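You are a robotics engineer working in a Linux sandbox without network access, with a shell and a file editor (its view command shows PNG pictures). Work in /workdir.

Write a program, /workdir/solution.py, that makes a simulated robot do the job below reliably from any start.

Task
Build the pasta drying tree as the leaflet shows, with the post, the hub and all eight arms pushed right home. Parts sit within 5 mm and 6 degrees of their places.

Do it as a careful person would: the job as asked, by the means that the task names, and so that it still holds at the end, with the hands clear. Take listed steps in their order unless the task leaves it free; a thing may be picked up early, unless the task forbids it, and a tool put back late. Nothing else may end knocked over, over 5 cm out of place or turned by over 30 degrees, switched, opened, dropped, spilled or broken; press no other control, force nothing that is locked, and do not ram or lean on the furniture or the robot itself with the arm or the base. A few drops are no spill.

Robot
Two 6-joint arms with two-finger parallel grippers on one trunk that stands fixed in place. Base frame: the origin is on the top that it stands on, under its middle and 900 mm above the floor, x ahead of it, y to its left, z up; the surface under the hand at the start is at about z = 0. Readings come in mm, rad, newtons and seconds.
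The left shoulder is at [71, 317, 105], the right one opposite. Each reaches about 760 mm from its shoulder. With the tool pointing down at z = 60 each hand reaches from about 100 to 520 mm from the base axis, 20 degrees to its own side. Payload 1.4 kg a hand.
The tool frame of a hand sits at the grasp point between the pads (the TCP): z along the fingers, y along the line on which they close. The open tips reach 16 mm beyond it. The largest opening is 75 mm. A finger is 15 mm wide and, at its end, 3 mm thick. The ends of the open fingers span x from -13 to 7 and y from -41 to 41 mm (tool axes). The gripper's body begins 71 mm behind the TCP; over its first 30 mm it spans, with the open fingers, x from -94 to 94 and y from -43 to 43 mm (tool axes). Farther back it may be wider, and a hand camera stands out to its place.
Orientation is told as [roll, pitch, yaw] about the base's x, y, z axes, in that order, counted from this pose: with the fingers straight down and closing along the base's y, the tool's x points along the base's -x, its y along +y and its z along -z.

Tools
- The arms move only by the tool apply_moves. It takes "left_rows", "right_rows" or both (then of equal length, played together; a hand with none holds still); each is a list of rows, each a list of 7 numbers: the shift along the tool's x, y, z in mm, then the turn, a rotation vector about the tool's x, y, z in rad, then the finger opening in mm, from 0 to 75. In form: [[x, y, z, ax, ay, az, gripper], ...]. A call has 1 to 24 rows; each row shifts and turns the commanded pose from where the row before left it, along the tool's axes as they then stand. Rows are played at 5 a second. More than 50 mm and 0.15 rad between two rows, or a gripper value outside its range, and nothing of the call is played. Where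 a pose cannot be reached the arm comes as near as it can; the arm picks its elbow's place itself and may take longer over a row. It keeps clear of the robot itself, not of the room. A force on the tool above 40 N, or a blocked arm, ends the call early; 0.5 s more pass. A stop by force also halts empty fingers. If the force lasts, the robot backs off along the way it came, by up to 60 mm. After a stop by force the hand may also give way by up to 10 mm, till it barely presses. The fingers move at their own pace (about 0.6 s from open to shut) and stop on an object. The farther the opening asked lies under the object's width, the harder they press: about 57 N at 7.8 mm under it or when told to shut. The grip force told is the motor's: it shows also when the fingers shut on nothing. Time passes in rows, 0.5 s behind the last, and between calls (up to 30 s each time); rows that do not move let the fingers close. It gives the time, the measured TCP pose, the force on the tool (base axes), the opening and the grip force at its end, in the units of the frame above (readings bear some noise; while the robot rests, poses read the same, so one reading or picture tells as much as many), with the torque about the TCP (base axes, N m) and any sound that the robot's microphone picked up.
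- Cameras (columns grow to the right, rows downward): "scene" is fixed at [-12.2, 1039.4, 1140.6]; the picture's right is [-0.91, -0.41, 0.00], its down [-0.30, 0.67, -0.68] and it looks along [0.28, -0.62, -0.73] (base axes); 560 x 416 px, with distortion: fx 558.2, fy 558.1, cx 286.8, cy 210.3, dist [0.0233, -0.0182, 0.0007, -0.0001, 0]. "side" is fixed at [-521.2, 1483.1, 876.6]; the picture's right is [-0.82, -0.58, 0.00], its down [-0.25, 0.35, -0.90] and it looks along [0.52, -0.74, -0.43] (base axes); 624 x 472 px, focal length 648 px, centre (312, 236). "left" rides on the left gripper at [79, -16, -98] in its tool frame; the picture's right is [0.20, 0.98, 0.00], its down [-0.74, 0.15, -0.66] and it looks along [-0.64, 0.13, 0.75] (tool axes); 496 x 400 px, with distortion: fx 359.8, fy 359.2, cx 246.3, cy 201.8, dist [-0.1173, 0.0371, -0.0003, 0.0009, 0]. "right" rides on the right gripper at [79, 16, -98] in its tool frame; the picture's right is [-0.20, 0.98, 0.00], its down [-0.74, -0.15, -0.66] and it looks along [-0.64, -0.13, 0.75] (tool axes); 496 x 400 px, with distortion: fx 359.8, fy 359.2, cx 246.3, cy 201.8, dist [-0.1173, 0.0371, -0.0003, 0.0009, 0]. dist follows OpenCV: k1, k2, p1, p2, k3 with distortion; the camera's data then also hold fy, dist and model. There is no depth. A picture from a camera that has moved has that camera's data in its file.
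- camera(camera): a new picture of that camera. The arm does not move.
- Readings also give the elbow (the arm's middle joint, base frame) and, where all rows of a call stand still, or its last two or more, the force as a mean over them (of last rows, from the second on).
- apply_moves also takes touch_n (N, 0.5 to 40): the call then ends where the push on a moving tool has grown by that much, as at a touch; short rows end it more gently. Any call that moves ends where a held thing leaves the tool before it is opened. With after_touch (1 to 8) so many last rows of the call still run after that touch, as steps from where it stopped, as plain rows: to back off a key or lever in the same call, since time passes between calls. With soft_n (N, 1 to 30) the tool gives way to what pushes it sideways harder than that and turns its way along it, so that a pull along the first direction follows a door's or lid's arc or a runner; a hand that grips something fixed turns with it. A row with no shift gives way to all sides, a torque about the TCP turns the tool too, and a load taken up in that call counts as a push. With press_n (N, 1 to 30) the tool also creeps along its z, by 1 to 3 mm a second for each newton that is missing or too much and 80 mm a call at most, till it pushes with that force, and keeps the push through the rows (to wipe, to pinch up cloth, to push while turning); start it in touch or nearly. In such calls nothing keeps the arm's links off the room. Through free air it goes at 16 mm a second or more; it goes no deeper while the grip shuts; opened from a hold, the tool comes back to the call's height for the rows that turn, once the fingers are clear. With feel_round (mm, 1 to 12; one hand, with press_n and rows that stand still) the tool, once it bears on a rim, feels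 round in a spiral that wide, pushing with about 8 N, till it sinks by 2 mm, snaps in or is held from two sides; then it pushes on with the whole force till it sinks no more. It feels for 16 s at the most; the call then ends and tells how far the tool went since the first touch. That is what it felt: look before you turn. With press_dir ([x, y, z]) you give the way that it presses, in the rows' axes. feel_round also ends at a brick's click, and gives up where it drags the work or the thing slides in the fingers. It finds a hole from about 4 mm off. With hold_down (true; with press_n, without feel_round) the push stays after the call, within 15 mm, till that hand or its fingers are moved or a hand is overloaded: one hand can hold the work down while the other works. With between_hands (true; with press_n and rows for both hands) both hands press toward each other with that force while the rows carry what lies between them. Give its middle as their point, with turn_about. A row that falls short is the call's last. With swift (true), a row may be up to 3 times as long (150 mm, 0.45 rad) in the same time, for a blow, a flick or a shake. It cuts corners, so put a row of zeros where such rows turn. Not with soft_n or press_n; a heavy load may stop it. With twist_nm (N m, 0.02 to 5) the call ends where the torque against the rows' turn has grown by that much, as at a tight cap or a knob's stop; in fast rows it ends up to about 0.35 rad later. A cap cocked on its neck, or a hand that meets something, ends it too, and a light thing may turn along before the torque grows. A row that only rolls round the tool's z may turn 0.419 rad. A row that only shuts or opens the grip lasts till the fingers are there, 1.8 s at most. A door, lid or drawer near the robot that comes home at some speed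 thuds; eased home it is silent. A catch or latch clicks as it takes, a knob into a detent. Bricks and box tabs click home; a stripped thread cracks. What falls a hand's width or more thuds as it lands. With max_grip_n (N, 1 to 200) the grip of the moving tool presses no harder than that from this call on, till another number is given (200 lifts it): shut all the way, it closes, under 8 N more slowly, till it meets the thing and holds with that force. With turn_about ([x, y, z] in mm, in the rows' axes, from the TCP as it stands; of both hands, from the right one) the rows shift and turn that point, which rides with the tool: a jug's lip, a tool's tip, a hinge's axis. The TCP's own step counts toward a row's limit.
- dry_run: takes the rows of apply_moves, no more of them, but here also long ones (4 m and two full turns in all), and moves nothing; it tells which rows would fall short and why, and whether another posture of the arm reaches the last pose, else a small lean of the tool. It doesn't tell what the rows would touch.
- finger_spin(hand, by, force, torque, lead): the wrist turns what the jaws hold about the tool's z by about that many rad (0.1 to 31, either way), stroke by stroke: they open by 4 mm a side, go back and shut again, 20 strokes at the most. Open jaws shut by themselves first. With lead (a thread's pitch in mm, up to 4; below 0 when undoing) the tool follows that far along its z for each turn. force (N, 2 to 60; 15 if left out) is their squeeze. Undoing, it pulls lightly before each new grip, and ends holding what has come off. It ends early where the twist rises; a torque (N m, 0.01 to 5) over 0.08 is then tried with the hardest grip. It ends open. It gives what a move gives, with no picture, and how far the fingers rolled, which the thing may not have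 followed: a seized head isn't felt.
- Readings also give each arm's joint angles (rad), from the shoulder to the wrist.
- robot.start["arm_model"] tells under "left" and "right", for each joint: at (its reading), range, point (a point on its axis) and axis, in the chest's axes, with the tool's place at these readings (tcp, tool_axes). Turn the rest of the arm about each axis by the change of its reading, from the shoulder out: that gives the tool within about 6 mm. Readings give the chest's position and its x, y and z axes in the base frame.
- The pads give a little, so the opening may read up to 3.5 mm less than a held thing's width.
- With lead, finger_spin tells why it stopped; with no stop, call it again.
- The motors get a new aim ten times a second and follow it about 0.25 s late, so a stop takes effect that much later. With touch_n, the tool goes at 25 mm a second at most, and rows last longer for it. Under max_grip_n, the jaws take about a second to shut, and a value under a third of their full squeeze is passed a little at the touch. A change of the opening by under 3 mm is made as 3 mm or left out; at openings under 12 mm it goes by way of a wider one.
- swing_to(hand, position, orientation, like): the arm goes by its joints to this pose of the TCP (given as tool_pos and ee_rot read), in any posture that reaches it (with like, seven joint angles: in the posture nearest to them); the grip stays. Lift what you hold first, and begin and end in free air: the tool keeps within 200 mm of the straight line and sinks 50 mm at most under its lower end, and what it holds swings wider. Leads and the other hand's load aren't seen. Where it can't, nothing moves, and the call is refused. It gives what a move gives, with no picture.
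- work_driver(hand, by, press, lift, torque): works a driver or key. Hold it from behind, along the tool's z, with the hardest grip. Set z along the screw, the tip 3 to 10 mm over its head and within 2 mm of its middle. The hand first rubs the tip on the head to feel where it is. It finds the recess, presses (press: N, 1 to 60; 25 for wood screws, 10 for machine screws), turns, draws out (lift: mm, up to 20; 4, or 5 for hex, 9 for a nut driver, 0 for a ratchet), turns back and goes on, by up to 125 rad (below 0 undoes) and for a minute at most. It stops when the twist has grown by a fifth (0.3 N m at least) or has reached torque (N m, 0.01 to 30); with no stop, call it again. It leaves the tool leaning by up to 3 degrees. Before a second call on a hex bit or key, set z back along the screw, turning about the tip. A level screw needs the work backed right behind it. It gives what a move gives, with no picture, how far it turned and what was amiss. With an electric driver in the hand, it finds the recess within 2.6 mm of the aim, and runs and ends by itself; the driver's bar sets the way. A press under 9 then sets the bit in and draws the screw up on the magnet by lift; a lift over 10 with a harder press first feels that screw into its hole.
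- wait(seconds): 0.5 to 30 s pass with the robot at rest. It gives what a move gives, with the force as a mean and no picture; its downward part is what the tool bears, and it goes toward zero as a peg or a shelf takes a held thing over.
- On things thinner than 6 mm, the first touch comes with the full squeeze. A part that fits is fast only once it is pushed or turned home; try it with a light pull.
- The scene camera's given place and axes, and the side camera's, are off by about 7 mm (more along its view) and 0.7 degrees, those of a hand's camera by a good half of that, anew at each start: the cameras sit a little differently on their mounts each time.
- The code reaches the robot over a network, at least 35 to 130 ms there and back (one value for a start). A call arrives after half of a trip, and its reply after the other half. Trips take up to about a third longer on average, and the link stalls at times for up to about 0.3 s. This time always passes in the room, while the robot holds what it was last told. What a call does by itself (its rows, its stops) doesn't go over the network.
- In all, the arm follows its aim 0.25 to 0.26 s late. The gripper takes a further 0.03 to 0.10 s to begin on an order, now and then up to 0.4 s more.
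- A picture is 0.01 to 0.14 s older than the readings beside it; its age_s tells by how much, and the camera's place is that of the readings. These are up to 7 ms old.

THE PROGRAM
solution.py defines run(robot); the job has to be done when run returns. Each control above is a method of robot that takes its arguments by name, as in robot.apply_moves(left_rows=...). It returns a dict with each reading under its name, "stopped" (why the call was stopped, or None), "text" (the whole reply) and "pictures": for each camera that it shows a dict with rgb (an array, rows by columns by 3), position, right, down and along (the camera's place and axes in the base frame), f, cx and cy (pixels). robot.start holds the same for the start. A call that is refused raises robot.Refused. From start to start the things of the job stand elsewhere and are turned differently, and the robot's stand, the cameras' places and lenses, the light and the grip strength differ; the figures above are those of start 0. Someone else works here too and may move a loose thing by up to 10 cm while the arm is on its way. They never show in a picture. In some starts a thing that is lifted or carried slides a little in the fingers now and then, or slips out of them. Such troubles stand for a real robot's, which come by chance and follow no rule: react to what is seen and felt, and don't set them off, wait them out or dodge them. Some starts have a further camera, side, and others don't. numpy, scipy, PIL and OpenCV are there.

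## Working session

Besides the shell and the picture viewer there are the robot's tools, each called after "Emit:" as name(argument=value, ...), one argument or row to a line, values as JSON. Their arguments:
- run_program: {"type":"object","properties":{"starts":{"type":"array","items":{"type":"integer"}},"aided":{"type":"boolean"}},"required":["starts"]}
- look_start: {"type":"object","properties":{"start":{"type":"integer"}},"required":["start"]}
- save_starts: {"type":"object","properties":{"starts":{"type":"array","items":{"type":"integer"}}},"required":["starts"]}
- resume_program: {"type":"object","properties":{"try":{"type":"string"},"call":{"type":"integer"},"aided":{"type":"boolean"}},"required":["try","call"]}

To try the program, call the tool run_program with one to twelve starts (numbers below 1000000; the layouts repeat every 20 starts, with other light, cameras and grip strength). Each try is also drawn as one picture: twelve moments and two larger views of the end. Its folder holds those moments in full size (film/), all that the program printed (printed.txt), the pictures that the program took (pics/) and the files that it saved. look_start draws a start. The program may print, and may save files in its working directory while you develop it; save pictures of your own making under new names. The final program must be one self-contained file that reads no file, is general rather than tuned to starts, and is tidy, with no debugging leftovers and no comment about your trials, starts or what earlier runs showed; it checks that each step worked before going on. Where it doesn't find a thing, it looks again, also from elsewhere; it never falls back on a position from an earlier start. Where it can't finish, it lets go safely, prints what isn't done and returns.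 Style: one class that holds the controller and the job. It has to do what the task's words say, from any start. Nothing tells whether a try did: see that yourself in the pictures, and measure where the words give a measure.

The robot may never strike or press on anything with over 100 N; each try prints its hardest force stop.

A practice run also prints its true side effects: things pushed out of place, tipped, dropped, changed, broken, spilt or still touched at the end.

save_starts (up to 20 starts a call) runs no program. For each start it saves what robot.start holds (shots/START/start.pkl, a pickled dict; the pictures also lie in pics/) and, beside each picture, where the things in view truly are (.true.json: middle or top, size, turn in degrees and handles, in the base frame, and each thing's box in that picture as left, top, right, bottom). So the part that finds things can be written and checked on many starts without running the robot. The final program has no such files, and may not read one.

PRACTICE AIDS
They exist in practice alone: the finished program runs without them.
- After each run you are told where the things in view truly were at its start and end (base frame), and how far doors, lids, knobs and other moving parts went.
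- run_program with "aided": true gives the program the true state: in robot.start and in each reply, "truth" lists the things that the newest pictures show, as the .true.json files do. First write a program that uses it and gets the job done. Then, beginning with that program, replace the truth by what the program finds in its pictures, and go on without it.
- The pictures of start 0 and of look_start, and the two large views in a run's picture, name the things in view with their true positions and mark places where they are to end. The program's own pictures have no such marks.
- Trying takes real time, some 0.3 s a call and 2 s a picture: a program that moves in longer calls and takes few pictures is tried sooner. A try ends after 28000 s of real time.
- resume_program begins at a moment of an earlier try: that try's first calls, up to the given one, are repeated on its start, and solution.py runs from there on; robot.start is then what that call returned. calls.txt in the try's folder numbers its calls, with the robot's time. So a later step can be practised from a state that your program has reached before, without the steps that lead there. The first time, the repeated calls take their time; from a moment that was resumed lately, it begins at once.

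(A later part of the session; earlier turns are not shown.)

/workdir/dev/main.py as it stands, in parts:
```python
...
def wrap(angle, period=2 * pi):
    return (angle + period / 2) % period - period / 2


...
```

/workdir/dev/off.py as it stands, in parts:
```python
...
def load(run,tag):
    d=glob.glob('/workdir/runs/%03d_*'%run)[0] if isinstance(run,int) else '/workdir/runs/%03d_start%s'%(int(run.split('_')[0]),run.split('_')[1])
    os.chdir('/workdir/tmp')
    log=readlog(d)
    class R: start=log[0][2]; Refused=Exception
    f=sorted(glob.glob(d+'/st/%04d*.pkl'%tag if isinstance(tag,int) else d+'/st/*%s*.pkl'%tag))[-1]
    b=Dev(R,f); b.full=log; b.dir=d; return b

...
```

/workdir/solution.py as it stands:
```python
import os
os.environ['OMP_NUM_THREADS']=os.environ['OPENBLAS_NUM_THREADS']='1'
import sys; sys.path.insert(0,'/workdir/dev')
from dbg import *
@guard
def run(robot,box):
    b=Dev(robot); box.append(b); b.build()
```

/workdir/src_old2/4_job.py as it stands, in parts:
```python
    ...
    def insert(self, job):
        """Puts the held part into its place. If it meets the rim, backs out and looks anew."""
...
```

Emit:
run_program(
  starts=[128,132,134,136,138,129],
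  aided=true,
)

```text
start 128: the program ran to its end; ended at 2582 s after 1499 calls; force stops 0; side effects: none; picture: runs/049_start128/film.png
truly, at the start (base frame, mm): drying tree post middle [310.0, 120.0, 20.0], turned -90.0 degrees; drying tree hub middle [404.0, 416.0, 38.0], turned 28.0 degrees; drying arm middle [370.0, 494.0, 24.0], turned -90.0 degrees; drying arm middle [370.0, 538.0, 24.0], turned -90.0 degrees; drying arm middle [370.0, 582.0, 24.0], turned -90.0 degrees; drying arm middle [370.0, 626.0, 24.0], turned -90.0 degrees; drying arm middle [370.0, 44.0, 24.0], turned -90.0 degrees; drying arm middle [370.0, 0.0, 24.0], turned -90.0 degrees; drying arm middle [370.0, -44.0, 24.0], turned -90.0 degrees; drying arm middle [370.0, -88.0, 24.0], turned -90.0 degrees; pasta dough piece middle [270.0, -310.0, 8.0], turned 100.0 degrees; salad spinner lid middle [608.0, -170.0, 143.0], turned to -0.0 degrees (shut 0.0, open 100.0); spinner basket middle [610.0, -170.0, 57.0], turned to 0.0 degrees (shut 0.0, open 360.0); salad spinner middle [619.0, -170.0, 70.0], turned -90.0 degrees; salad spinner crank middle [657.0, -170.0, 184.0], turned to 0.0 degrees (shut 0.0, open 360.0); bean cup middle [239.0, 849.0, 35.0], turned 120.0 degrees
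truly, at the end (base frame, mm): drying tree post middle [376.0, 198.0, 144.0], turned 171.0 degrees; drying tree hub middle [376.0, 198.0, 284.0], turned -9.0 degrees; drying arm middle [275.0, 215.0, 277.0], turned -96.0 degrees; drying arm middle [392.0, 300.0, 277.0], turned 15.0 degrees; drying arm middle [315.0, 281.0, 277.0], turned -151.0 degrees; drying arm middle [459.0, 260.0, 277.0], turned -56.0 degrees; drying arm middle [478.0, 182.0, 277.0], turned -75.0 degrees; drying arm middle [360.0, 96.0, 277.0], turned -6.0 degrees; drying arm middle [293.0, 137.0, 277.0], turned -61.0 degrees; drying arm middle [437.0, 115.0, 277.0], turned 39.0 degrees; pasta dough piece middle [270.0, -310.0, 8.0], turned 100.0 degrees; bean cup middle [239.0, 849.0, 35.0], turned 120.0 degrees; green pastry board middle [315.0, 270.0, 12.0], turned -90.0 degrees
truly, parts that move: salad spinner lid turns from 0 (shut) to 100 (open) degrees: -0 at the start, -0 to -0 on the way, -0 at the end; spinner basket turns from 0 (shut) to 360 (open) degrees: 0 at the start, 0 to 0 on the way, 0 at the end; salad spinner crank turns from 0 (shut) to 360 (open) degrees: 0 at the start, 0 to 0 on the way, 0 at the end
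Setback: the post does not go in.
Setback: the post does not go in.
real 2685 s, cpu 642 s

start 132: the program ran to its end; ended at 2495 s after 1314 calls; force stops 0; side effects: none; picture: runs/049_start132/film.png
truly, at the start (base frame, mm): drying tree post middle [310.0, 120.0, 20.0], turned -90.0 degrees; drying tree hub middle [390.0, 415.0, 38.0], turned -90.0 degrees; drying arm middle [370.0, 494.0, 24.0], turned -90.0 degrees; drying arm middle [370.0, 538.0, 24.0], turned -90.0 degrees; drying arm middle [370.0, 582.0, 24.0], turned -90.0 degrees; drying arm middle [370.0, 626.0, 24.0], turned -90.0 degrees; drying arm middle [370.0, 44.0, 24.0], turned -90.0 degrees; drying arm middle [370.0, 0.0, 24.0], turned -90.0 degrees; drying arm middle [370.0, -44.0, 24.0], turned -90.0 degrees; drying arm middle [370.0, -88.0, 24.0], turned -90.0 degrees; pasta dough piece middle [270.0, -310.0, 8.0], turned 100.0 degrees; salad spinner lid middle [608.0, -170.0, 143.0], turned to -0.0 degrees (shut 0.0, open 100.0); bean cup middle [239.0, 849.0, 35.0], turned 120.0 degrees; spinner basket middle [610.0, -170.0, 57.0], turned to 0.0 degrees (shut 0.0, open 360.0); salad spinner middle [619.0, -170.0, 70.0], turned -90.0 degrees; salad spinner crank middle [657.0, -170.0, 184.0], turned to 0.0 degrees (shut 0.0, open 360.0)
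truly, at the end (base frame, mm): drying tree post middle [377.0, 185.0, 144.0], turned 171.0 degrees; drying tree hub middle [377.0, 185.0, 284.0], turned -99.0 degrees; drying arm middle [461.0, 246.0, 277.0], turned -57.0 degrees; drying arm middle [276.0, 202.0, 277.0], turned -96.0 degrees; drying arm middle [317.0, 269.0, 278.0], turned -149.0 degrees; drying arm middle [479.0, 169.0, 277.0], turned -107.0 degrees; drying arm middle [394.0, 287.0, 277.0], turned -12.0 degrees; drying arm middle [361.0, 83.0, 277.0], turned -6.0 degrees; drying arm middle [294.0, 125.0, 277.0], turned -62.0 degrees; drying arm middle [437.0, 101.0, 277.0], turned 39.0 degrees; pasta dough piece middle [270.0, -310.0, 8.0], turned 100.0 degrees; green pastry board middle [315.0, 270.0, 12.0], turned -90.0 degrees; bean cup middle [239.0, 849.0, 35.0], turned 120.0 degrees; drying tree foot middle [377.0, 185.0, 21.0], turned -99.0 degrees
truly, parts that move: salad spinner lid turns from 0 (shut) to 100 (open) degrees: -0 at the start, -0 to -0 on the way, -0 at the end; spinner basket turns from 0 (shut) to 360 (open) degrees: 0 at the start, 0 to 0 on the way, 0 at the end; salad spinner crank turns from 0 (shut) to 360 (open) degrees: 0 at the start, 0 to 0 on the way, 0 at the end; west bench drawer slides from 0 (shut) to 330 (open) mm: 0 at the start, 0 to 0 on the way, 0 at the end; middle bench drawer slides from 0 (shut) to 330 (open) mm: 0 at the start, 0 to 0 on the way, 0 at the end
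Setback: the post does not go in.
real 2584 s, cpu 719 s

start 134: the program ran to its end; ended at 1591 s after 936 calls; force stops 0; side effects: none; picture: runs/049_start134/film.png
truly, at the start (base frame, mm): drying tree post middle [360.0, 120.0, 20.0], turned -90.0 degrees; drying tree hub middle [468.0, 430.0, 38.0], turned -171.0 degrees; drying arm middle [420.0, 494.0, 24.0], turned -90.0 degrees; drying arm middle [420.0, 538.0, 24.0], turned -90.0 degrees; drying arm middle [420.0, 582.0, 24.0], turned -90.0 degrees; drying arm middle [420.0, 626.0, 24.0], turned -90.0 degrees; drying arm middle [420.0, 44.0, 24.0], turned -90.0 degrees; drying arm middle [420.0, 0.0, 24.0], turned -90.0 degrees; drying arm middle [420.0, -44.0, 24.0], turned -90.0 degrees; drying arm middle [420.0, -88.0, 24.0], turned -90.0 degrees; pasta dough piece middle [320.0, -310.0, 8.0], turned 100.0 degrees; salad spinner lid middle [658.0, -170.0, 143.0], turned to -0.0 degrees (shut 0.0, open 100.0); spinner basket middle [660.0, -170.0, 57.0], turned to 0.0 degrees (shut 0.0, open 360.0); salad spinner middle [669.0, -170.0, 70.0], turned -90.0 degrees; salad spinner crank middle [707.0, -170.0, 184.0], turned to 0.0 degrees (shut 0.0, open 360.0); drying tree foot middle [325.0, 270.0, 21.0], turned -90.0 degrees
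truly, at the end (base frame, mm): drying tree post middle [381.0, 218.0, 144.0], turned 172.0 degrees; drying tree hub middle [381.0, 218.0, 284.0], turned 173.0 degrees; drying arm middle [462.0, 281.0, 277.0], turned -56.0 degrees; drying arm middle [279.0, 230.0, 277.0], turned -96.0 degrees; drying arm middle [317.0, 299.0, 277.0], turned -149.0 degrees; drying arm middle [445.0, 137.0, 277.0], turned -138.0 degrees; drying arm middle [395.0, 320.0, 277.0], turned 16.0 degrees; drying arm middle [368.0, 115.0, 277.0], turned -4.0 degrees; drying arm middle [484.0, 206.0, 277.0], turned 107.0 degrees; drying arm middle [300.0, 155.0, 277.0], turned -60.0 degrees; pasta dough piece middle [320.0, -310.0, 8.0], turned 100.0 degrees; green pastry board middle [365.0, 270.0, 12.0], turned -90.0 degrees
truly, parts that move: salad spinner lid turns from 0 (shut) to 100 (open) degrees: -0 at the start, -0 to -0 on the way, -0 at the end; spinner basket turns from 0 (shut) to 360 (open) degrees: 0 at the start, 0 to 0 on the way, 0 at the end; salad spinner crank turns from 0 (shut) to 360 (open) degrees: 0 at the start, 0 to 0 on the way, 0 at the end; mill hopper turns from 0 (shut) to 90 (open) degrees: 0 at the start, 0 to 0 on the way, 0 at the end
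Setback: the rod has been moved.
real 1760 s, cpu 394 s

start 136: the program ran to its end; ended at 1648 s after 982 calls; force stops 0; side effects: none; picture: runs/049_start136/film.png
truly, at the start (base frame, mm): drying tree post middle [360.0, 120.0, 20.0], turned -90.0 degrees; drying tree hub middle [464.0, 416.0, 38.0], turned 160.0 degrees; drying arm middle [420.0, 494.0, 24.0], turned -90.0 degrees; drying arm middle [420.0, 538.0, 24.0], turned -90.0 degrees; drying arm middle [420.0, 582.0, 24.0], turned -90.0 degrees; drying arm middle [420.0, 626.0, 24.0], turned -90.0 degrees; drying arm middle [420.0, 44.0, 24.0], turned -90.0 degrees; drying arm middle [420.0, 0.0, 24.0], turned -90.0 degrees; drying arm middle [420.0, -44.0, 24.0], turned -90.0 degrees; drying arm middle [420.0, -88.0, 24.0], turned -90.0 degrees; pasta dough piece middle [320.0, -310.0, 8.0], turned 100.0 degrees; bean cup middle [289.0, 849.0, 35.0], turned 120.0 degrees; salad spinner lid middle [658.0, -170.0, 143.0], turned to -0.0 degrees (shut 0.0, open 100.0); spinner basket middle [660.0, -170.0, 57.0], turned to 0.0 degrees (shut 0.0, open 360.0); salad spinner middle [669.0, -170.0, 70.0], turned -90.0 degrees; salad spinner crank middle [707.0, -170.0, 184.0], turned to 0.0 degrees (shut 0.0, open 360.0)
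truly, at the end (base frame, mm): drying tree post middle [378.0, 188.0, 144.0], turned 171.0 degrees; drying tree hub middle [378.0, 188.0, 284.0], turned 81.0 degrees; drying arm middle [461.0, 249.0, 277.0], turned -57.0 degrees; drying arm middle [316.0, 271.0, 277.0], turned -151.0 degrees; drying arm middle [295.0, 127.0, 278.0], turned -51.0 degrees; drying arm middle [274.0, 204.0, 277.0], turned -96.0 degrees; drying arm middle [393.0, 290.0, 277.0], turned 16.0 degrees; drying arm middle [363.0, 86.0, 277.0], turned -5.0 degrees; drying arm middle [480.0, 171.0, 277.0], turned 104.0 degrees; drying arm middle [439.0, 105.0, 277.0], turned 40.0 degrees; green pastry board middle [365.0, 270.0, 12.0], turned -90.0 degrees; drying tree foot middle [378.0, 188.0, 21.0], turned -99.0 degrees; bean cup middle [289.0, 849.0, 35.0], turned 120.0 degrees; drying tree leaflet middle [640.0, 350.0, 133.0], turned -90.0 degrees
truly, parts that move: salad spinner lid turns from 0 (shut) to 100 (open) degrees: -0 at the start, -0 to -0 on the way, -0 at the end; spinner basket turns from 0 (shut) to 360 (open) degrees: 0 at the start, 0 to 0 on the way, 0 at the end; salad spinner crank turns from 0 (shut) to 360 (open) degrees: 0 at the start, 0 to 0 on the way, 0 at the end
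Setback: there is no clear way for the left arm.
Setback: there is no clear way for the left arm.
Setback: there is no clear way for the left arm.
real 1759 s, cpu 377 s

start 138: the program ran to its end; ended at 1888 s after 1054 calls; force stops 0; side effects: none; picture: runs/049_start138/film.png
truly, at the start (base frame, mm): drying tree post middle [360.0, 120.0, 20.0], turned -90.0 degrees; drying tree hub middle [482.0, 429.0, 38.0], turned -12.0 degrees; drying arm middle [420.0, 494.0, 24.0], turned -90.0 degrees; drying arm middle [420.0, 538.0, 24.0], turned -90.0 degrees; drying arm middle [420.0, 582.0, 24.0], turned -90.0 degrees; drying arm middle [420.0, 626.0, 24.0], turned -90.0 degrees; drying arm middle [420.0, 44.0, 24.0], turned -90.0 degrees; drying arm middle [420.0, 0.0, 24.0], turned -90.0 degrees; drying arm middle [420.0, -44.0, 24.0], turned -90.0 degrees; drying arm middle [420.0, -88.0, 24.0], turned -90.0 degrees; pasta dough piece middle [320.0, -310.0, 8.0], turned 100.0 degrees; salad spinner lid middle [658.0, -170.0, 143.0], turned to -0.0 degrees (shut 0.0, open 100.0); spinner basket middle [660.0, -170.0, 57.0], turned to 0.0 degrees (shut 0.0, open 360.0); salad spinner middle [669.0, -170.0, 70.0], turned -90.0 degrees; salad spinner crank middle [707.0, -170.0, 184.0], turned to 0.0 degrees (shut 0.0, open 360.0); drying tree foot middle [325.0, 270.0, 21.0], turned -90.0 degrees
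truly, at the end (base frame, mm): drying tree post middle [375.0, 197.0, 144.0], turned -99.0 degrees; drying tree hub middle [375.0, 197.0, 284.0], turned -8.0 degrees; drying arm middle [457.0, 260.0, 277.0], turned -56.0 degrees; drying arm middle [273.0, 211.0, 277.0], turned -97.0 degrees; drying arm middle [312.0, 279.0, 277.0], turned -150.0 degrees; drying arm middle [292.0, 135.0, 278.0], turned -49.0 degrees; drying arm middle [389.0, 299.0, 277.0], turned 16.0 degrees; drying arm middle [360.0, 95.0, 277.0], turned -5.0 degrees; drying arm middle [477.0, 182.0, 277.0], turned 105.0 degrees; drying arm middle [437.0, 115.0, 277.0], turned 40.0 degrees; pasta dough piece middle [320.0, -310.0, 8.0], turned 100.0 degrees; bean cup middle [289.0, 849.0, 35.0], turned 120.0 degrees; green pastry board middle [365.0, 270.0, 12.0], turned -90.0 degrees
truly, parts that move: salad spinner lid turns from 0 (shut) to 100 (open) degrees: -0 at the start, -0 to -0 on the way, -0 at the end; spinner basket turns from 0 (shut) to 360 (open) degrees: 0 at the start, 0 to 0 on the way, 0 at the end; salad spinner crank turns from 0 (shut) to 360 (open) degrees: 0 at the start, 0 to 0 on the way, 0 at the end
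Setback: the post has been moved.
Setback: no hand can get at the rod to push it home.
real 2050 s, cpu 548 s

start 129: the program ran to its end; ended at 1716 s after 1041 calls; force stops 0; side effects: none; picture: runs/049_start129/film.png
truly, at the start (base frame, mm): drying tree post middle [310.0, 120.0, 20.0], turned -90.0 degrees; drying tree hub middle [390.0, 415.0, 38.0], turned -90.0 degrees; drying arm middle [370.0, 494.0, 24.0], turned -90.0 degrees; drying arm middle [370.0, 538.0, 24.0], turned -90.0 degrees; drying arm middle [370.0, 582.0, 24.0], turned -90.0 degrees; drying arm middle [370.0, 626.0, 24.0], turned -90.0 degrees; drying arm middle [370.0, 44.0, 24.0], turned -90.0 degrees; drying arm middle [370.0, 0.0, 24.0], turned -90.0 degrees; drying arm middle [370.0, -44.0, 24.0], turned -90.0 degrees; drying arm middle [370.0, -88.0, 24.0], turned -90.0 degrees; pasta dough piece middle [270.0, -310.0, 8.0], turned 100.0 degrees; salad spinner lid middle [608.0, -170.0, 143.0], turned to -0.0 degrees (shut 0.0, open 100.0); spinner basket middle [610.0, -170.0, 57.0], turned to 0.0 degrees (shut 0.0, open 360.0); salad spinner middle [619.0, -170.0, 70.0], turned -90.0 degrees; salad spinner crank middle [657.0, -170.0, 184.0], turned to 0.0 degrees (shut 0.0, open 360.0); drying tree foot middle [275.0, 270.0, 21.0], turned -90.0 degrees
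truly, at the end (base frame, mm): drying tree post middle [367.0, 197.0, 144.0], turned 171.0 degrees; drying tree hub middle [367.0, 197.0, 284.0], turned -99.0 degrees; drying arm middle [450.0, 258.0, 277.0], turned -57.0 degrees; drying arm middle [469.0, 180.0, 277.0], turned -107.0 degrees; drying arm middle [306.0, 280.0, 277.0], turned -151.0 degrees; drying arm middle [384.0, 298.0, 277.0], turned 14.0 degrees; drying arm middle [265.0, 213.0, 277.0], turned -98.0 degrees; drying arm middle [350.0, 95.0, 277.0], turned -6.0 degrees; drying arm middle [284.0, 136.0, 277.0], turned -61.0 degrees; drying arm middle [427.0, 113.0, 277.0], turned 39.0 degrees; pasta dough piece middle [270.0, -310.0, 8.0], turned 100.0 degrees; green pastry board middle [315.0, 270.0, 12.0], turned -90.0 degrees; bean cup middle [239.0, 849.0, 35.0], turned 120.0 degrees
truly, parts that move: salad spinner lid turns from 0 (shut) to 100 (open) degrees: -0 at the start, -0 to -0 on the way, -0 at the end; spinner basket turns from 0 (shut) to 360 (open) degrees: 0 at the start, 0 to 0 on the way, 0 at the end; salad spinner crank turns from 0 (shut) to 360 (open) degrees: 0 at the start, 0 to 0 on the way, 0 at the end
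Setback: the move was stopped: stopped in row 6 (left hand): the held thing left the tool; the commanded pose is now the measured one.
Setback: there is no clear way for the left arm.
real 1876 s, cpu 447 s
```

```bash
cd /workdir; cp dev/final_v4.py solution.py; python tmp/nud2.py 049; for d in runs/049_*; do echo == $d; grep -A1 "^   aside" $d/out.txt | grep -v '^--' | tail -2 | cut -c1-110; grep -c "^straighten" $d/out.txt; done; for d in runs/04[4579]_*; do echo -n "$(basename $d): "; awk '/^job post/{p=1} /^job hub/{p=0} p&&/ready/{n++} p&&/^job post/{a=$0} END{print n, a}' $d/out.txt | cut -c1-150; done
```

```text
along -20.0 n 7 before 2.53  seen 0.00  left at check 0.40 +- 0.73  hand lag 0.29
along 20.0 n 3 before 2.18  seen 0.25  left at check -0.02 +- 0.54  hand lag 0.19
along 38.0 n 3 before 3.38  seen -0.13  left at check 0.45 +- 0.06  hand lag -0.36
along 55.0 n 2 before 2.05  seen -0.20  left at check 0.71 +- 0.66  hand lag -0.21
along 72.0 n 26 before 2.52  seen -0.26  left at check 0.08 +- 0.86  hand lag 0.19
place 2.0 n 7 before 2.53  seen 0.00  left at check 0.40 +- 0.73
place 3.0 n 7 before 2.64  seen -0.35  left at check 0.82 +- 0.54
place 4.0 n 4 before 2.19  seen -0.54  left at check 0.22 +- 0.58
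place 5.0 n 5 before 2.52  seen -0.19  left at check -0.09 +- 0.70
place 6.0 n 5 before 2.85  seen -0.16  left at check 0.55 +- 0.43
place 7.0 n 6 before 2.79  seen -0.03  left at check -0.34 +- 0.62
place 8.0 n 3 before 2.57  seen -0.21  left at check -0.93 +- 0.97
place 9.0 n 4 before 1.97  seen 0.10  left at check 0.15 +- 0.55
== runs/049_start128
   aside [ 0.38 -1.31  0.44 -0.41  0.82  0.05  0.36  0.36]
      TRUE -0.2 -1.4 -0.2 -0.6 +1.0 -0.6 -0.2 -0.6 hub [376. 198. 284.] -9.0
8
== runs/049_start129
   aside [-0.19 -0.84  1.   -0.55 -0.2  -0.51  0.78 -0.06]
      TRUE +0.8 -0.6 +1.0 -0.6 -0.2 -0.6 +0.8 +0.8 hub [367. 197. 284.] -99.0
8
== runs/049_start132
   aside [ 0.02 -0.79  0.1   0.5   0.26 -0.22  0.38  0.67]
      TRUE -0.2 +0.0 +0.8 +0.8 +1.0 +0.2 -0.2 +0.8 hub [377. 185. 284.] -99.0
8
== runs/049_start134
   aside [-0.96 -0.02  1.09 -0.44 -0.89  0.06  0.4  -0.96]
      TRUE -0.6 +0.2 +1.5 -0.6 -0.5 +0.2 +0.4 -0.6 hub [381. 218. 284.] 173.0
5
== runs/049_start136
   aside [ 0.76 -0.53 -0.91 -0.87  0.24 -0.27 -1.17 -0.81]
      TRUE +0.8 -0.6 -1.1 -1.4 -0.5 -0.6 -1.1 -0.6 hub [378. 188. 284.] 81.0
7
== runs/049_start138
   aside [ 0.66 -0.69  0.14 -1.04 -0.11 -0.31 -0.12  0.09]
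      TRUE +0.7 -1.0 -0.3 -1.0 -0.3 +0.4 +0.7 -0.2 hub [375. 197. 284.] -8.0
8
044_start101: 1 job post 1 [366.18  11.25  20.7 ] place 0 left [  6.5   0.  -15. ] [-0.79  0.   -0.61] direct 18.6
044_start106: 1 job post 1 [360.81  15.9   20.81] place 0 left [  6.5   0.  -15. ] [-0.79  0.   -0.61] direct 19.2
044_start108: 1 job post 1 [309.27 121.36  20.54] place 0 right [ 6.5  0.  15. ] [-0.92  0.   -0.38] direct 19.3
044_start111: 1 job post 1 [361.59  64.65  21.07] place 0 right [ 6.5  0.  30. ] [-0.92  0.   -0.38] direct 15.0
045_start103: 1 job post 1 [347.63 110.32  21.23] place 0 right [ 6.5  0.  30. ] [-0.92  0.   -0.38] direct 15.5
045_start110: 1 job post 1 [357.73  21.99  20.1 ] place 0 left [  6.5   0.  -15. ] [-0.79  0.   -0.61] direct 18.6
045_start115: 1 job post 1 [360.07  66.94  20.25] place 0 right [ 6.5  0.  50. ] [-0.97  0.   -0.26] direct 13.8
045_start116: 1 job post 1 [354.05 133.84  20.55] place 0 right [ 6.5  0.  50. ] [-0.99  0.   -0.13] direct 13.1
045_start117: 1 job post 1 [353.44  76.53  19.75] place 0 left [ 6.5  0.  30. ] [-1.  0.  0.] direct 13.9
045_start118: 1 job post 1 [359.86 108.56  21.03] place 0 left [ 6.5  0.  30. ] [-1.  0.  0.] direct 12.0
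047_start119: 1 job post 1 [357.62  78.3   20.22] place 0 left [ 6.5  0.  30. ] [-1.  0.  0.] direct 14.2
047_start120: 1 job post 1 [361.95  69.92  21.3 ] place 0 right [ 6.5  0.  50. ] [-0.92  0.   -0.38] direct 13.6
047_start121: 1 job post 1 [366.57  21.19  21.51] place 0 left [  6.5   0.  -15. ] [-0.79  0.   -0.61] direct 19.3
047_start122: 1 job post 1 [362.02  80.56  20.26] place 0 left [ 6.5  0.  70. ] [-0.79  0.   -0.61] direct 10.4
049_start128: 8 job post 1 [313.18 123.02  21.  ] place 0 right [ 6.5  0.  15. ] [-0.92  0.   -0.38] direct 19.7
049_start129: 1 job post 1 [309.99 118.36  20.21] place 0 right [ 6.5  0.  15. ] [-0.92  0.   -0.38] direct 19.1
049_start132: 5 job post 1 [304.52 126.63  20.39] place 0 right [ 6.5  0.  15. ] [-0.92  0.   -0.38] direct 19.2
049_start134: 1 job post 1 [353.52 101.56  21.21] place 0 right [ 6.5  0.  15. ] [-0.97  0.   -0.26] direct 19.6
049_start136: 1 job post 1 [352.75 131.31  21.46] place 0 right [ 6.5  0.  50. ] [-0.99  0.   -0.13] direct 13.2
049_start138: 1 job post 1 [373.91 148.78  20.78] place 0 left [ 6.5  0.  30. ] [-1.  0.  0.] direct 11.6
```

```bash
cd /workdir; awk '/^job post/{p=1} /^job hub/{p=0} p' runs/049_start128/out.txt | cut -c1-170 | head -130
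```

```text
job post 1 [313.18 123.02  21.  ] place 0 right [ 6.5  0.  15. ] [-0.92  0.   -0.38] direct 19.7
look 57 r foot:2.4 post:1.6 rod5:1.5   | 5 0.9s
look 59 r foot:0.3 post:0.2 rod5:0.2   | 1 0.8s
look 64 r foot:1.5 post:0.8 rod5:1.0   | 3 3.6s
   seat room 58.81834933658325
look 66 r post:0.2   | 0 2.8s
look 68 l foot:2.1 post:2.1 hub:3.7 rod9:4.1   | 8 1.0s
   sight [ 0.69 -0.65 -0.32] 1 1.16 [ 0.38 -4.22 88.68]
look 70 l foot:1.6 post:1.6 hub:2.7   | 13 0.7s
   sight [ 0.61 -0.73 -0.32] 2 0.99 [ 1.27 -4.58 88.52]
look 72 l foot:0.9 post:1.6   | 5 0.7s
   sight [ 0.42 -0.81 -0.4 ] 3 0.77 [ 0.19 -4.02 89.09]
look 74 l foot:0.3 post:0.3 hub:0.3 rod9:0.3   | 1 0.9s
   sight [ 0.54 -0.8  -0.25] 4 0.71 [ 0.08 -4.13 89.25]
look 79 l foot:0.1 post:0.6 hub:0.1 rod9:0.1   | 2 3.3s
look 80 r post:0.1   | 0 3.0s
   ready [ 0.12  0.35 25.8 ]
         [('post', [274.0, 270.0, 170.0], 158.0, 0), ('foot', [275.0, 270.0, 21.0], -90.0, 0)]
   lag [-0.36 12.1  19.15] [-0.96 10.9  19.37] True True
         [('post', [277.0, 276.0, 164.0], 158.0, 3), ('foot', [275.0, 270.0, 21.0], -90.0, 0)]
   lag [-0.64 13.44 18.99] [-0.82 12.41 19.18] True True
         [('post', [277.0, 277.0, 164.0], 158.0, 3), ('foot', [275.0, 270.0, 21.0], -90.0, 0)]
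   seat room 59.22026602500628
look 93 r post:0.2   | 0 2.6s
look 96 l foot:2.0 post:0.6 hub:2.6   | 3 0.9s
   sight [ 0.56 -0.66 -0.5 ] 1 1.2 [-1.27 -2.91 92.84]
look 98 l foot:0.8 post:0.5 hub:0.5   | 3 0.9s
   sight [ 0.4  -0.87 -0.28] 2 0.79 [-1.8  -2.77 93.14]
look 100 l foot:0.8 post:0.4 hub:0.7   | 2 0.9s
   sight [ 0.72 -0.62 -0.32] 3 0.62 [-1.86 -2.67 93.12]
look 104 l foot:0.1 post:0.1 hub:0.1   | 1 3.5s
look 105 r post:0.0   | 0 3.0s
   ready [-0.22 -0.59 23.69]
         [('post', [274.0, 270.0, 169.0], 160.0, 0), ('foot', [275.0, 270.0, 21.0], -90.0, 0)]
   lag [ 2.03  9.07 18.77] [ 0.42  8.66 19.51] True True
         [('post', [277.0, 274.0, 164.0], 160.0, 2), ('foot', [275.0, 270.0, 21.0], -90.0, 0)]
   lag [ 2.52 13.55 20.09] [ 0.29 13.46 20.81] True True
         [('post', [277.0, 277.0, 164.0], 160.0, 3), ('foot', [275.0, 270.0, 21.0], -90.0, 0)]
   seat room 62.372642170178864
look 119 r post:0.1   | 0 3.2s
look 121 l foot:0.2 post:0.8 hub:0.3 rod4:0.9 rod9:0.4   | 2 3.1s
   sight [ 0.85 -0.48 -0.2 ] 1 1.11 [-0.18 -3.03 92.55]
look 123 l foot:0.9 post:0.7 hub:1.1   | 4 0.7s
   sight [ 0.69 -0.6  -0.41] 2 0.89 [-0.09 -2.61 92.34]
look 125 l foot:0.2 post:0.5 hub:0.7   | 4 0.7s
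   sight [ 0.65 -0.65 -0.39] 3 0.77 [-0.08 -2.66 92.12]
look 127 l foot:0.7 post:0.5 hub:1.2 rod3:1.4 rod4:1.4 rod9:1.2   | 2 0.9s
   sight [ 0.76 -0.47 -0.44] 4 0.69 [ 0.01 -2.68 91.9 ]
look 132 l foot:0.0 post:0.6 hub:0.0 rod3:0.0 rod4:0.0 rod9:0.0   | 1 3.1s
look 133 r post:0.1   | 0 3.1s
   ready [ 0.6   0.49 24.23]
         [('post', [274.0, 271.0, 171.0], 162.0, 0), ('foot', [275.0, 270.0, 21.0], -90.0, 0)]
   lag [ 0.65  0.76 18.56] [-0.03  8.41 18.52] True True
         [('post', [277.0, 275.0, 163.0], 161.0, 2), ('foot', [278.0, 279.0, 21.0], -91.0, 0)]
   lag [ 0.91  0.73 19.03] [ 0.14 10.6  18.91] True True
         [('post', [277.0, 276.0, 163.0], 161.0, 2), ('foot', [278.0, 281.0, 21.0], -91.0, 0)]
Setback: the post does not go in.
== mark 150 job t 421.5
   seat room 64.0889975747763
look 153 r post:0.2   | 0 2.8s
   TRUE new place drying tree foot [277.0, 279.0, 21.0] -91.0 0
look 156 l foot:10.3 post:0.8   | 7 0.8s
   sight [ 0.3  -0.87 -0.39] 1 1.37 [ -1.29 -14.03  90.48]
look 158 l foot:2.1 post:0.9 hub:1.5 rod3:1.5 rod4:1.4 rod9:1.4   | 7 3.1s
   sight [ 0.8  -0.56 -0.23] 2 0.82 [ -1.61 -13.18  90.89]
look 160 l foot:0.6 post:0.8 hub:0.9 rod4:0.9 rod9:0.8   | 2 0.8s
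   sight [ 0.9  -0.26 -0.35] 3 0.48 [ -1.87 -12.9   91.03]
look 165 l foot:0.0 post:0.4 hub:0.1 rod4:0.1 rod9:0.1   | 1 3.3s
look 166 r post:0.0   | 0 3.0s
   ready [-0.43 -0.07 22.26]
         [('post', [277.0, 281.0, 167.0], 163.0, 0), ('foot', [277.0, 279.0, 21.0], -91.0, 0)]
   lag [ 0.39  1.18 18.66] [ 0.25  7.55 18.7 ] True True
         [('post', [279.0, 283.0, 163.0], 164.0, 2), ('foot', [279.0, 286.0, 21.0], -92.0, 0)]
   lag [ 1.53  0.74 18.8 ] [ 1.37 11.37 18.98] True True
         [('post', [279.0, 286.0, 163.0], 163.0, 2), ('foot', [281.0, 290.0, 21.0], -93.0, 0)]
   seat room 56.322790283967244
look 179 r post:0.4   | 2 3.1s
   TRUE new place drying tree foot [280.0, 289.0, 21.0] -93.0 0
look 181 l foot:10.6 post:3.3 hub:0.6   | 14 3.5s
   sight [ 0.81 -0.56 -0.18] 1 1.15 [ -2.1  -12.77  90.51]
look 183 l foot:0.9 post:2.7 hub:0.9   | 14 0.8s
   sight [ 0.05 -0.92 -0.38] 2 0.6 [ -1.63 -13.22  93.45]
look 186 l foot:0.1 post:1.3 hub:0.1   | 6 3.0s
look 187 r post:0.1   | 0 3.1s
   ready [ 0.01  0.87 22.88]
         [('post', [279.0, 289.0, 170.0], 167.0, 0), ('foot', [280.0, 289.0, 21.0], -93.0, 0)]
   lag [ 2.9   9.03 18.56] [ 1.59  9.02 18.69] True True
         [('post', [283.0, 294.0, 164.0], 167.0, 3), ('foot', [280.0, 289.0, 21.0], -93.0, 0)]
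   lag [ 3.8  12.16 18.54] [ 2.84 12.06 18.58] True True
         [('post', [283.0, 296.0, 164.0], 167.0, 4), ('foot', [280.0, 289.0, 21.0], -93.0, 0)]
   seat room 49.75273350113473
look 205 r post:2.3   | 2 3.3s
look 207 l foot:0.5 post:2.6 hub:0.7   | 4 1.0s
   sight [ 0.43 -0.78 -0.46] 1 1.27 [ 0.11 -1.89 92.37]
look 209 l foot:0.4 post:0.9 hub:0.3 rod5:0.2   | 5 0.8s
   sight [ 0.95  0.1  -0.29] 2 0.35 [-0.16 -1.3  92.45]
look 214 l foot:0.6 post:1.7 hub:0.8 rod5:0.8   | 28 3.2s
look 215 r post:0.1   | 1 3.1s
   ready [-0.43  0.14 23.02]
         [('post', [279.0, 291.0, 171.0], 169.0, 1), ('foot', [280.0, 289.0, 21.0], -93.0, 0)]
   lag [ 1.85  7.99 18.62] [ 0.94  8.   19.14] True True
         [('post', [282.0, 293.0, 164.0], 170.0, 2), ('foot', [280.0, 289.0, 21.0], -93.0, 0)]
   lag [ 3.15 10.   19.23] [ 2.5   9.19 19.75] True True
         [('post', [281.0, 294.0, 164.0], 170.0, 2), ('foot', [280.0, 289.0, 21.0], -93.0, 0)]
Setback: the post does not go in.
== mark 229 job t 652.1
   seat room 45.894334265805185
look 232 r post:0.4   | 0 3.0s
look 234 l foot:0.6 post:0.6 hub:0.7 rod3:0.8 rod4:0.8 rod9:0.7   | 3 1.0s
   sight [ 0.85 -0.39 -0.35] 1 1.11 [-3.9  -3.97 93.79]
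look 236 l foot:0.3 post:0.3 hub:0.9   | 3 0.8s
   sight [ 0.27 -0.85 -0.45] 2 0.43 [-4.28 -3.86 93.67]
look 240 l foot:0.1 post:0.6 hub:0.1   | 2 2.3s
look 241 r post:0.1   | 0 3.2s
   ready [ 0.09 -0.33 22.22]
         [('post', [279.0, 290.0, 171.0], 173.0, 0), ('foot', [280.0, 289.0, 21.0], -93.0, 0)]
   lag [ 3.76 10.36 19.01] [ 2.73 10.04 19.1 ] True True
         [('post', [282.0, 295.0, 164.0], 173.0, 3), ('foot', [280.0, 289.0, 21.0], -93.0, 0)]
   lag [ 3.37 11.15 19.92] [ 2.75 11.1  19.98] True True
         [('post', [282.0, 296.0, 164.0], 173.0, 3), ('foot', [280.0, 290.0, 21.0], -93.0, 0)]
   seat room 46.843831774308214
look 255 r post:0.8   | 0 3.1s
look 257 l foot:1.0 post:0.4 hub:1.2 rod5:1.3   | 3 1.0s
   sight [ 0.95  0.18 -0.27] 1 1.07 [-0.9  -2.43 93.86]
look 259 l foot:1.0 post:1.2 hub:0.8   | 5 0.9s
   sight [ 0.49 -0.69 -0.53] 2 0.38 [-0.63 -2.59 94.42]
look 264 l foot:0.3 post:1.0 hub:0.4 rod9:0.4   | 9 3.2s
look 265 r post:0.2   | 1 3.3s
   ready [ 0.66 -0.2  22.62]
         [('post', [279.0, 290.0, 171.0], 174.0, 0), ('foot', [280.0, 290.0, 21.0], -93.0, 0)]
```

```bash
cd /workdir; head -20 runs/049_start128/out.txt | cut -c1-200; cat > tmp/fy.py <<'E'
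import sys; sys.path.insert(0,'/workdir/dev')
from off import *
from rep import looks
for run in sys.argv[1:]:
    d='/workdir/runs/%03d_start%s'%(int(run.split('_')[0]),run.split('_')[1]); out=[]
    for f in sorted(glob.glob(d+'/st/*.pkl')):
        s=pickle.load(open(f,'rb')); n=int(os.path.basename(f)[:4]); ft=s['foot']
        if s['places'][0].part or n>140: break
        if ft.T is not None: out.append('%d:%.0f(%.1f)'%(n,np.degrees(wrap(np.arctan2(ft.T[1,0],ft.T[0,0]),pi/2)),np.degrees(np.sqrt(s['cov'][ft.slots[5],ft.slots[5]]))))
    print(run,' '.join(out))
E
python tmp/fy.py $(ls runs | grep -E '^04[4579]' | sed 's/start//')
```

```text
look 4 l rod3:new rod4:new   | 0 2.3s
look 6 l    | 0 1.1s
look 8 l foot:new   | 0 1.5s
look 10 l foot:1.4 post:new   | 1 2.1s
look 14 r foot:5.3 post:6.3 hub:new   | 1 2.6s
look 16 r foot:2.1 post:1.4 hub:2.5 rod5:new rod6:new   | 3 1.9s
look 18 r post:1.1 rod5:1.7 rod6:1.1 rod7:new rod8:new   | 1 1.5s
look 20 r rod7:0.4 rod8:1.4   | 0 1.1s
look 23 l rod3:5.1 rod4:4.8   | 1 1.0s
look 26 l foot:1.9 hub:5.9 rod4:1.9 rod9:new   | 18 1.1s
look 28 l foot:0.9 hub:0.7   | 5 0.9s
look 31 l foot:0.8 post:0.9 hub:0.5   | 1 1.2s
look 33 l foot:0.5 post:0.3   | 1 1.2s
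look 37 r    | 0 0.7s
look 39 r rod5:1.4 rod6:1.4 rod7:1.4 rod8:1.3   | 2 1.1s
look 42 r post:0.9 rod5:0.7 rod6:0.9 rod7:0.5 rod8:0.6   | 2 1.5s
look 44 r foot:1.7 post:1.4 hub:2.1 rod5:1.4 rod6:1.3 rod7:1.4   | 3 1.7s
look 47 r foot:0.6 post:0.5 hub:0.9 rod9:1.0   | 2 1.2s
look 52 l rod3:1.5 rod4:1.5 rod9:1.3 rod10:new   | 2 1.3s
== mark 53 job t 157.9
044_101 12:-0(1.8) 14:-1(1.4) 16:-0(1.2) 18:-1(1.2) 21:-0(1.2) 24:-0(1.2) 26:-0(1.1) 31:-0(1.1) 33:-0(1.1) 37:-0(1.0) 39:-0(1.0) 43:-0(0.9) 44:-0(0.9)
044_106 9:1(1.9) 13:0(1.5) 15:0(1.2) 17:0(1.1) 19:0(1.1) 22:0(1.0) 25:0(1.0) 27:0(1.0) 32:0(1.0) 34:0(1.0) 37:0(1.0) 39:0(0.9) 43:0(0.9) 44:0(0.9)
044_108 8:-0(1.8) 10:-0(1.4) 13:0(1.3) 15:-0(1.1) 18:-0(1.1) 21:-0(1.0) 26:-0(1.0) 29:-0(1.0) 32:-0(1.0) 34:-0(0.9) 39:0(2.4) 41:0(1.6) 44:0(1.6) 46:0(1.5) 50:0(1.3) 51:-0(1.2)
044_111 9:2(1.7) 12:2(1.4) 14:1(1.2) 16:1(1.0) 18:1(1.0) 21:1(1.0) 24:1(1.0) 26:1(0.9) 31:1(0.9) 33:1(0.9) 35:1(0.9) 37:1(0.8) 41:1(0.8) 42:1(0.8)
045_103 9:-0(1.7) 12:-1(1.5) 14:-1(1.3) 16:-1(1.1) 19:-1(1.1) 22:-1(1.1) 25:-1(1.1) 27:-1(1.0) 32:-1(1.0) 34:-1(0.9) 36:-1(0.9) 38:-1(0.9) 42:-1(0.8) 43:-1(0.8)
045_110 14:3(1.6) 16:2(1.3) 19:2(1.2) 22:1(1.1) 25:1(1.1) 28:1(1.1) 30:1(1.1) 35:1(1.0) 37:2(1.0) 41:2(1.0) 43:1(0.9) 47:1(0.9) 48:1(0.9)
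045_115 9:0(2.1) 13:0(1.6) 15:0(1.3) 17:-0(1.2) 20:0(1.1) 23:0(1.1) 26:0(1.1) 28:1(1.0) 33:1(1.0) 35:1(1.0) 37:1(1.0) 39:1(0.9) 43:1(0.9) 44:0(0.9)
045_116 9:0(1.7) 12:0(1.5) 14:0(1.3) 17:0(1.2) 20:0(1.1) 23:0(1.1) 25:0(1.1) 30:-0(1.0) 32:0(1.0) 34:0(1.0) 36:0(0.9) 39:0(0.9) 40:0(0.9)
045_117 7:-1(2.0) 9:-1(1.5) 12:-1(1.3) 14:-0(1.1) 16:-1(1.0) 18:-1(1.0) 21:-1(0.9) 24:-1(0.9) 26:-1(0.9) 31:-0(0.9) 33:-0(0.9) 36:-0(0.9) 39:-0(0.8) 44:-0(0.8) 45:-0(0.8)
045_118 9:-1(1.6) 12:-1(1.4) 15:-0(1.2) 18:-0(1.1) 21:-0(1.1) 23:-0(1.1) 25:-0(1.0) 30:-0(1.0) 32:-0(0.9) 35:-0(0.9) 37:-0(0.9) 40:-0(0.9) 44:-1(0.9) 45:-1(0.8)
047_119 9:-4(1.7) 12:-3(1.4) 14:-2(1.2) 16:-2(1.1) 19:-2(1.0) 22:-2(1.0) 25:-2(1.0) 27:-2(1.0) 32:-2(0.9) 34:-2(0.9) 37:-2(0.9) 39:-2(0.9) 42:-2(0.8) 43:-2(0.8)
047_120 10:4(1.7) 13:3(1.4) 15:2(1.2) 17:1(1.0) 19:1(1.0) 22:1(1.0) 25:1(1.0) 27:1(1.0) 32:1(0.9) 34:1(0.9) 36:1(0.9) 38:1(0.9) 42:1(0.8) 43:1(0.8)
047_121 10:1(1.7) 13:1(1.3) 15:1(1.1) 17:1(1.0) 19:1(0.9) 22:1(0.9) 25:1(0.9) 27:1(0.9) 32:1(0.9) 34:1(0.9) 37:1(0.9) 39:1(0.8) 43:1(0.8) 44:1(0.8)
047_122 10:4(1.5) 14:3(1.3) 16:3(1.1) 19:3(1.1) 22:3(1.0) 25:3(1.0) 28:3(1.0) 30:3(1.0) 35:3(0.9) 38:3(0.9) 41:3(0.9) 43:3(0.9) 48:3(0.9) 49:3(0.8)
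049_128 9:-22(2.6) 13:-22(1.9) 15:-23(1.5) 17:-22(1.4) 19:-23(1.4) 22:-23(1.4) 25:-23(1.4) 27:-22(1.4) 30:-22(1.3) 32:-22(1.2) 36:-22(1.2) 38:-22(1.2) 41:-22(1.2) 43:-22(1.2) 46:-22(1.1) 51:-22(1.1) 53:-22(1.0) 56:-22(1.0) 58:-22(1.0) 63:-22(1.0) 65:-22(0.9) 67:-22(0.9) 69:-22(0.9) 71:-22(0.9) 73:-22(0.9) 78:-22(0.8) 79:-22(0.8) 92:-22(2.2) 95:-22(2.2) 97:-21(1.8) 99:-20(1.5) 103:-20(1.4) 104:-20(1.3) 118:-20(2.4) 120:-20(2.4) 122:-19(1.9) 124:-19(1.7) 126:-19(1.5) 131:-18(1.4) 132:-19(1.3)
049_129 7:3(1.9) 9:2(1.5) 13:2(1.3) 15:1(1.1) 18:2(1.0) 21:2(1.0) 24:2(1.0) 26:2(0.9) 31:2(0.9) 33:2(0.9) 36:2(0.9) 38:1(0.8) 40:1(0.8) 44:1(0.8) 45:1(0.8)
049_132 13:2(2.0) 15:2(1.5) 17:2(1.4) 19:2(1.4) 23:2(1.4) 25:2(1.4) 28:2(1.4) 30:2(1.2) 35:2(1.1) 37:2(1.0) 40:2(1.0) 42:2(1.0) 44:2(1.0) 47:2(1.0) 49:2(0.9) 53:2(0.9) 54:2(0.9) 70:2(2.2) 73:2(2.2) 75:1(1.7) 79:2(1.4) 80:2(1.3) 94:2(2.4) 96:2(2.4) 98:1(1.7) 102:1(1.4) 103:1(1.3) 115:1(2.4) 118:1(2.4) 120:1(2.4) 122:1(1.8) 124:1(1.5) 129:1(1.4) 130:1(1.3)
049_134 9:-1(1.7) 12:-1(1.4) 15:-1(1.2) 17:-1(1.1) 20:-0(1.1) 23:-0(1.1) 25:-0(1.0) 30:-0(0.9) 32:-0(0.9) 34:-0(0.9) 36:-0(0.8) 41:-0(0.8) 42:-0(0.8)
049_136 8:0(1.7) 11:0(1.4) 14:-0(1.3) 16:-0(1.1) 18:-0(1.0) 21:-0(1.0) 24:-0(1.0) 26:0(0.9) 31:-0(0.9) 33:-0(0.8) 35:-0(0.8) 37:0(0.8) 41:-0(0.8) 42:-0(0.8)
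049_138 8:1(1.9) 10:0(1.5) 13:0(1.4) 15:1(1.2) 17:0(1.1) 19:0(1.1) 23:0(1.1) 26:0(1.1) 29:0(0.9) 32:0(0.9) 34:0(0.9) 36:0(0.9) 38:0(0.9) 40:0(0.8) 45:0(0.8) 47:0(0.8) 51:0(0.8) 53:0(0.8) 57:0(0.7) 58:0(0.7)
```

```bash
cd /workdir; ls; ls runs | tail -20; wc -l src/*.py; cmp solution.py dev/final_v4.py && echo same
```

```text
dev
pics
runs
shots
solution.py
src
src_old1
src_old2
src_old3
src_old4
src_old5
src_old6
src_old7
src_old8
start0
tmp
047_start121
047_start122
048_start224
048_start225
048_start226
048_start227
048_start228
048_start229
048_start230
048_start231
048_start232
048_start233
048_start234
048_start235
049_start128
049_start129
049_start132
049_start134
049_start136
049_start138
  212 src/0_head.py
  182 src/1_kin.py
  493 src/2_vis.py
  250 src/3_move.py
  713 src/4_job.py
 1850 total
same
```

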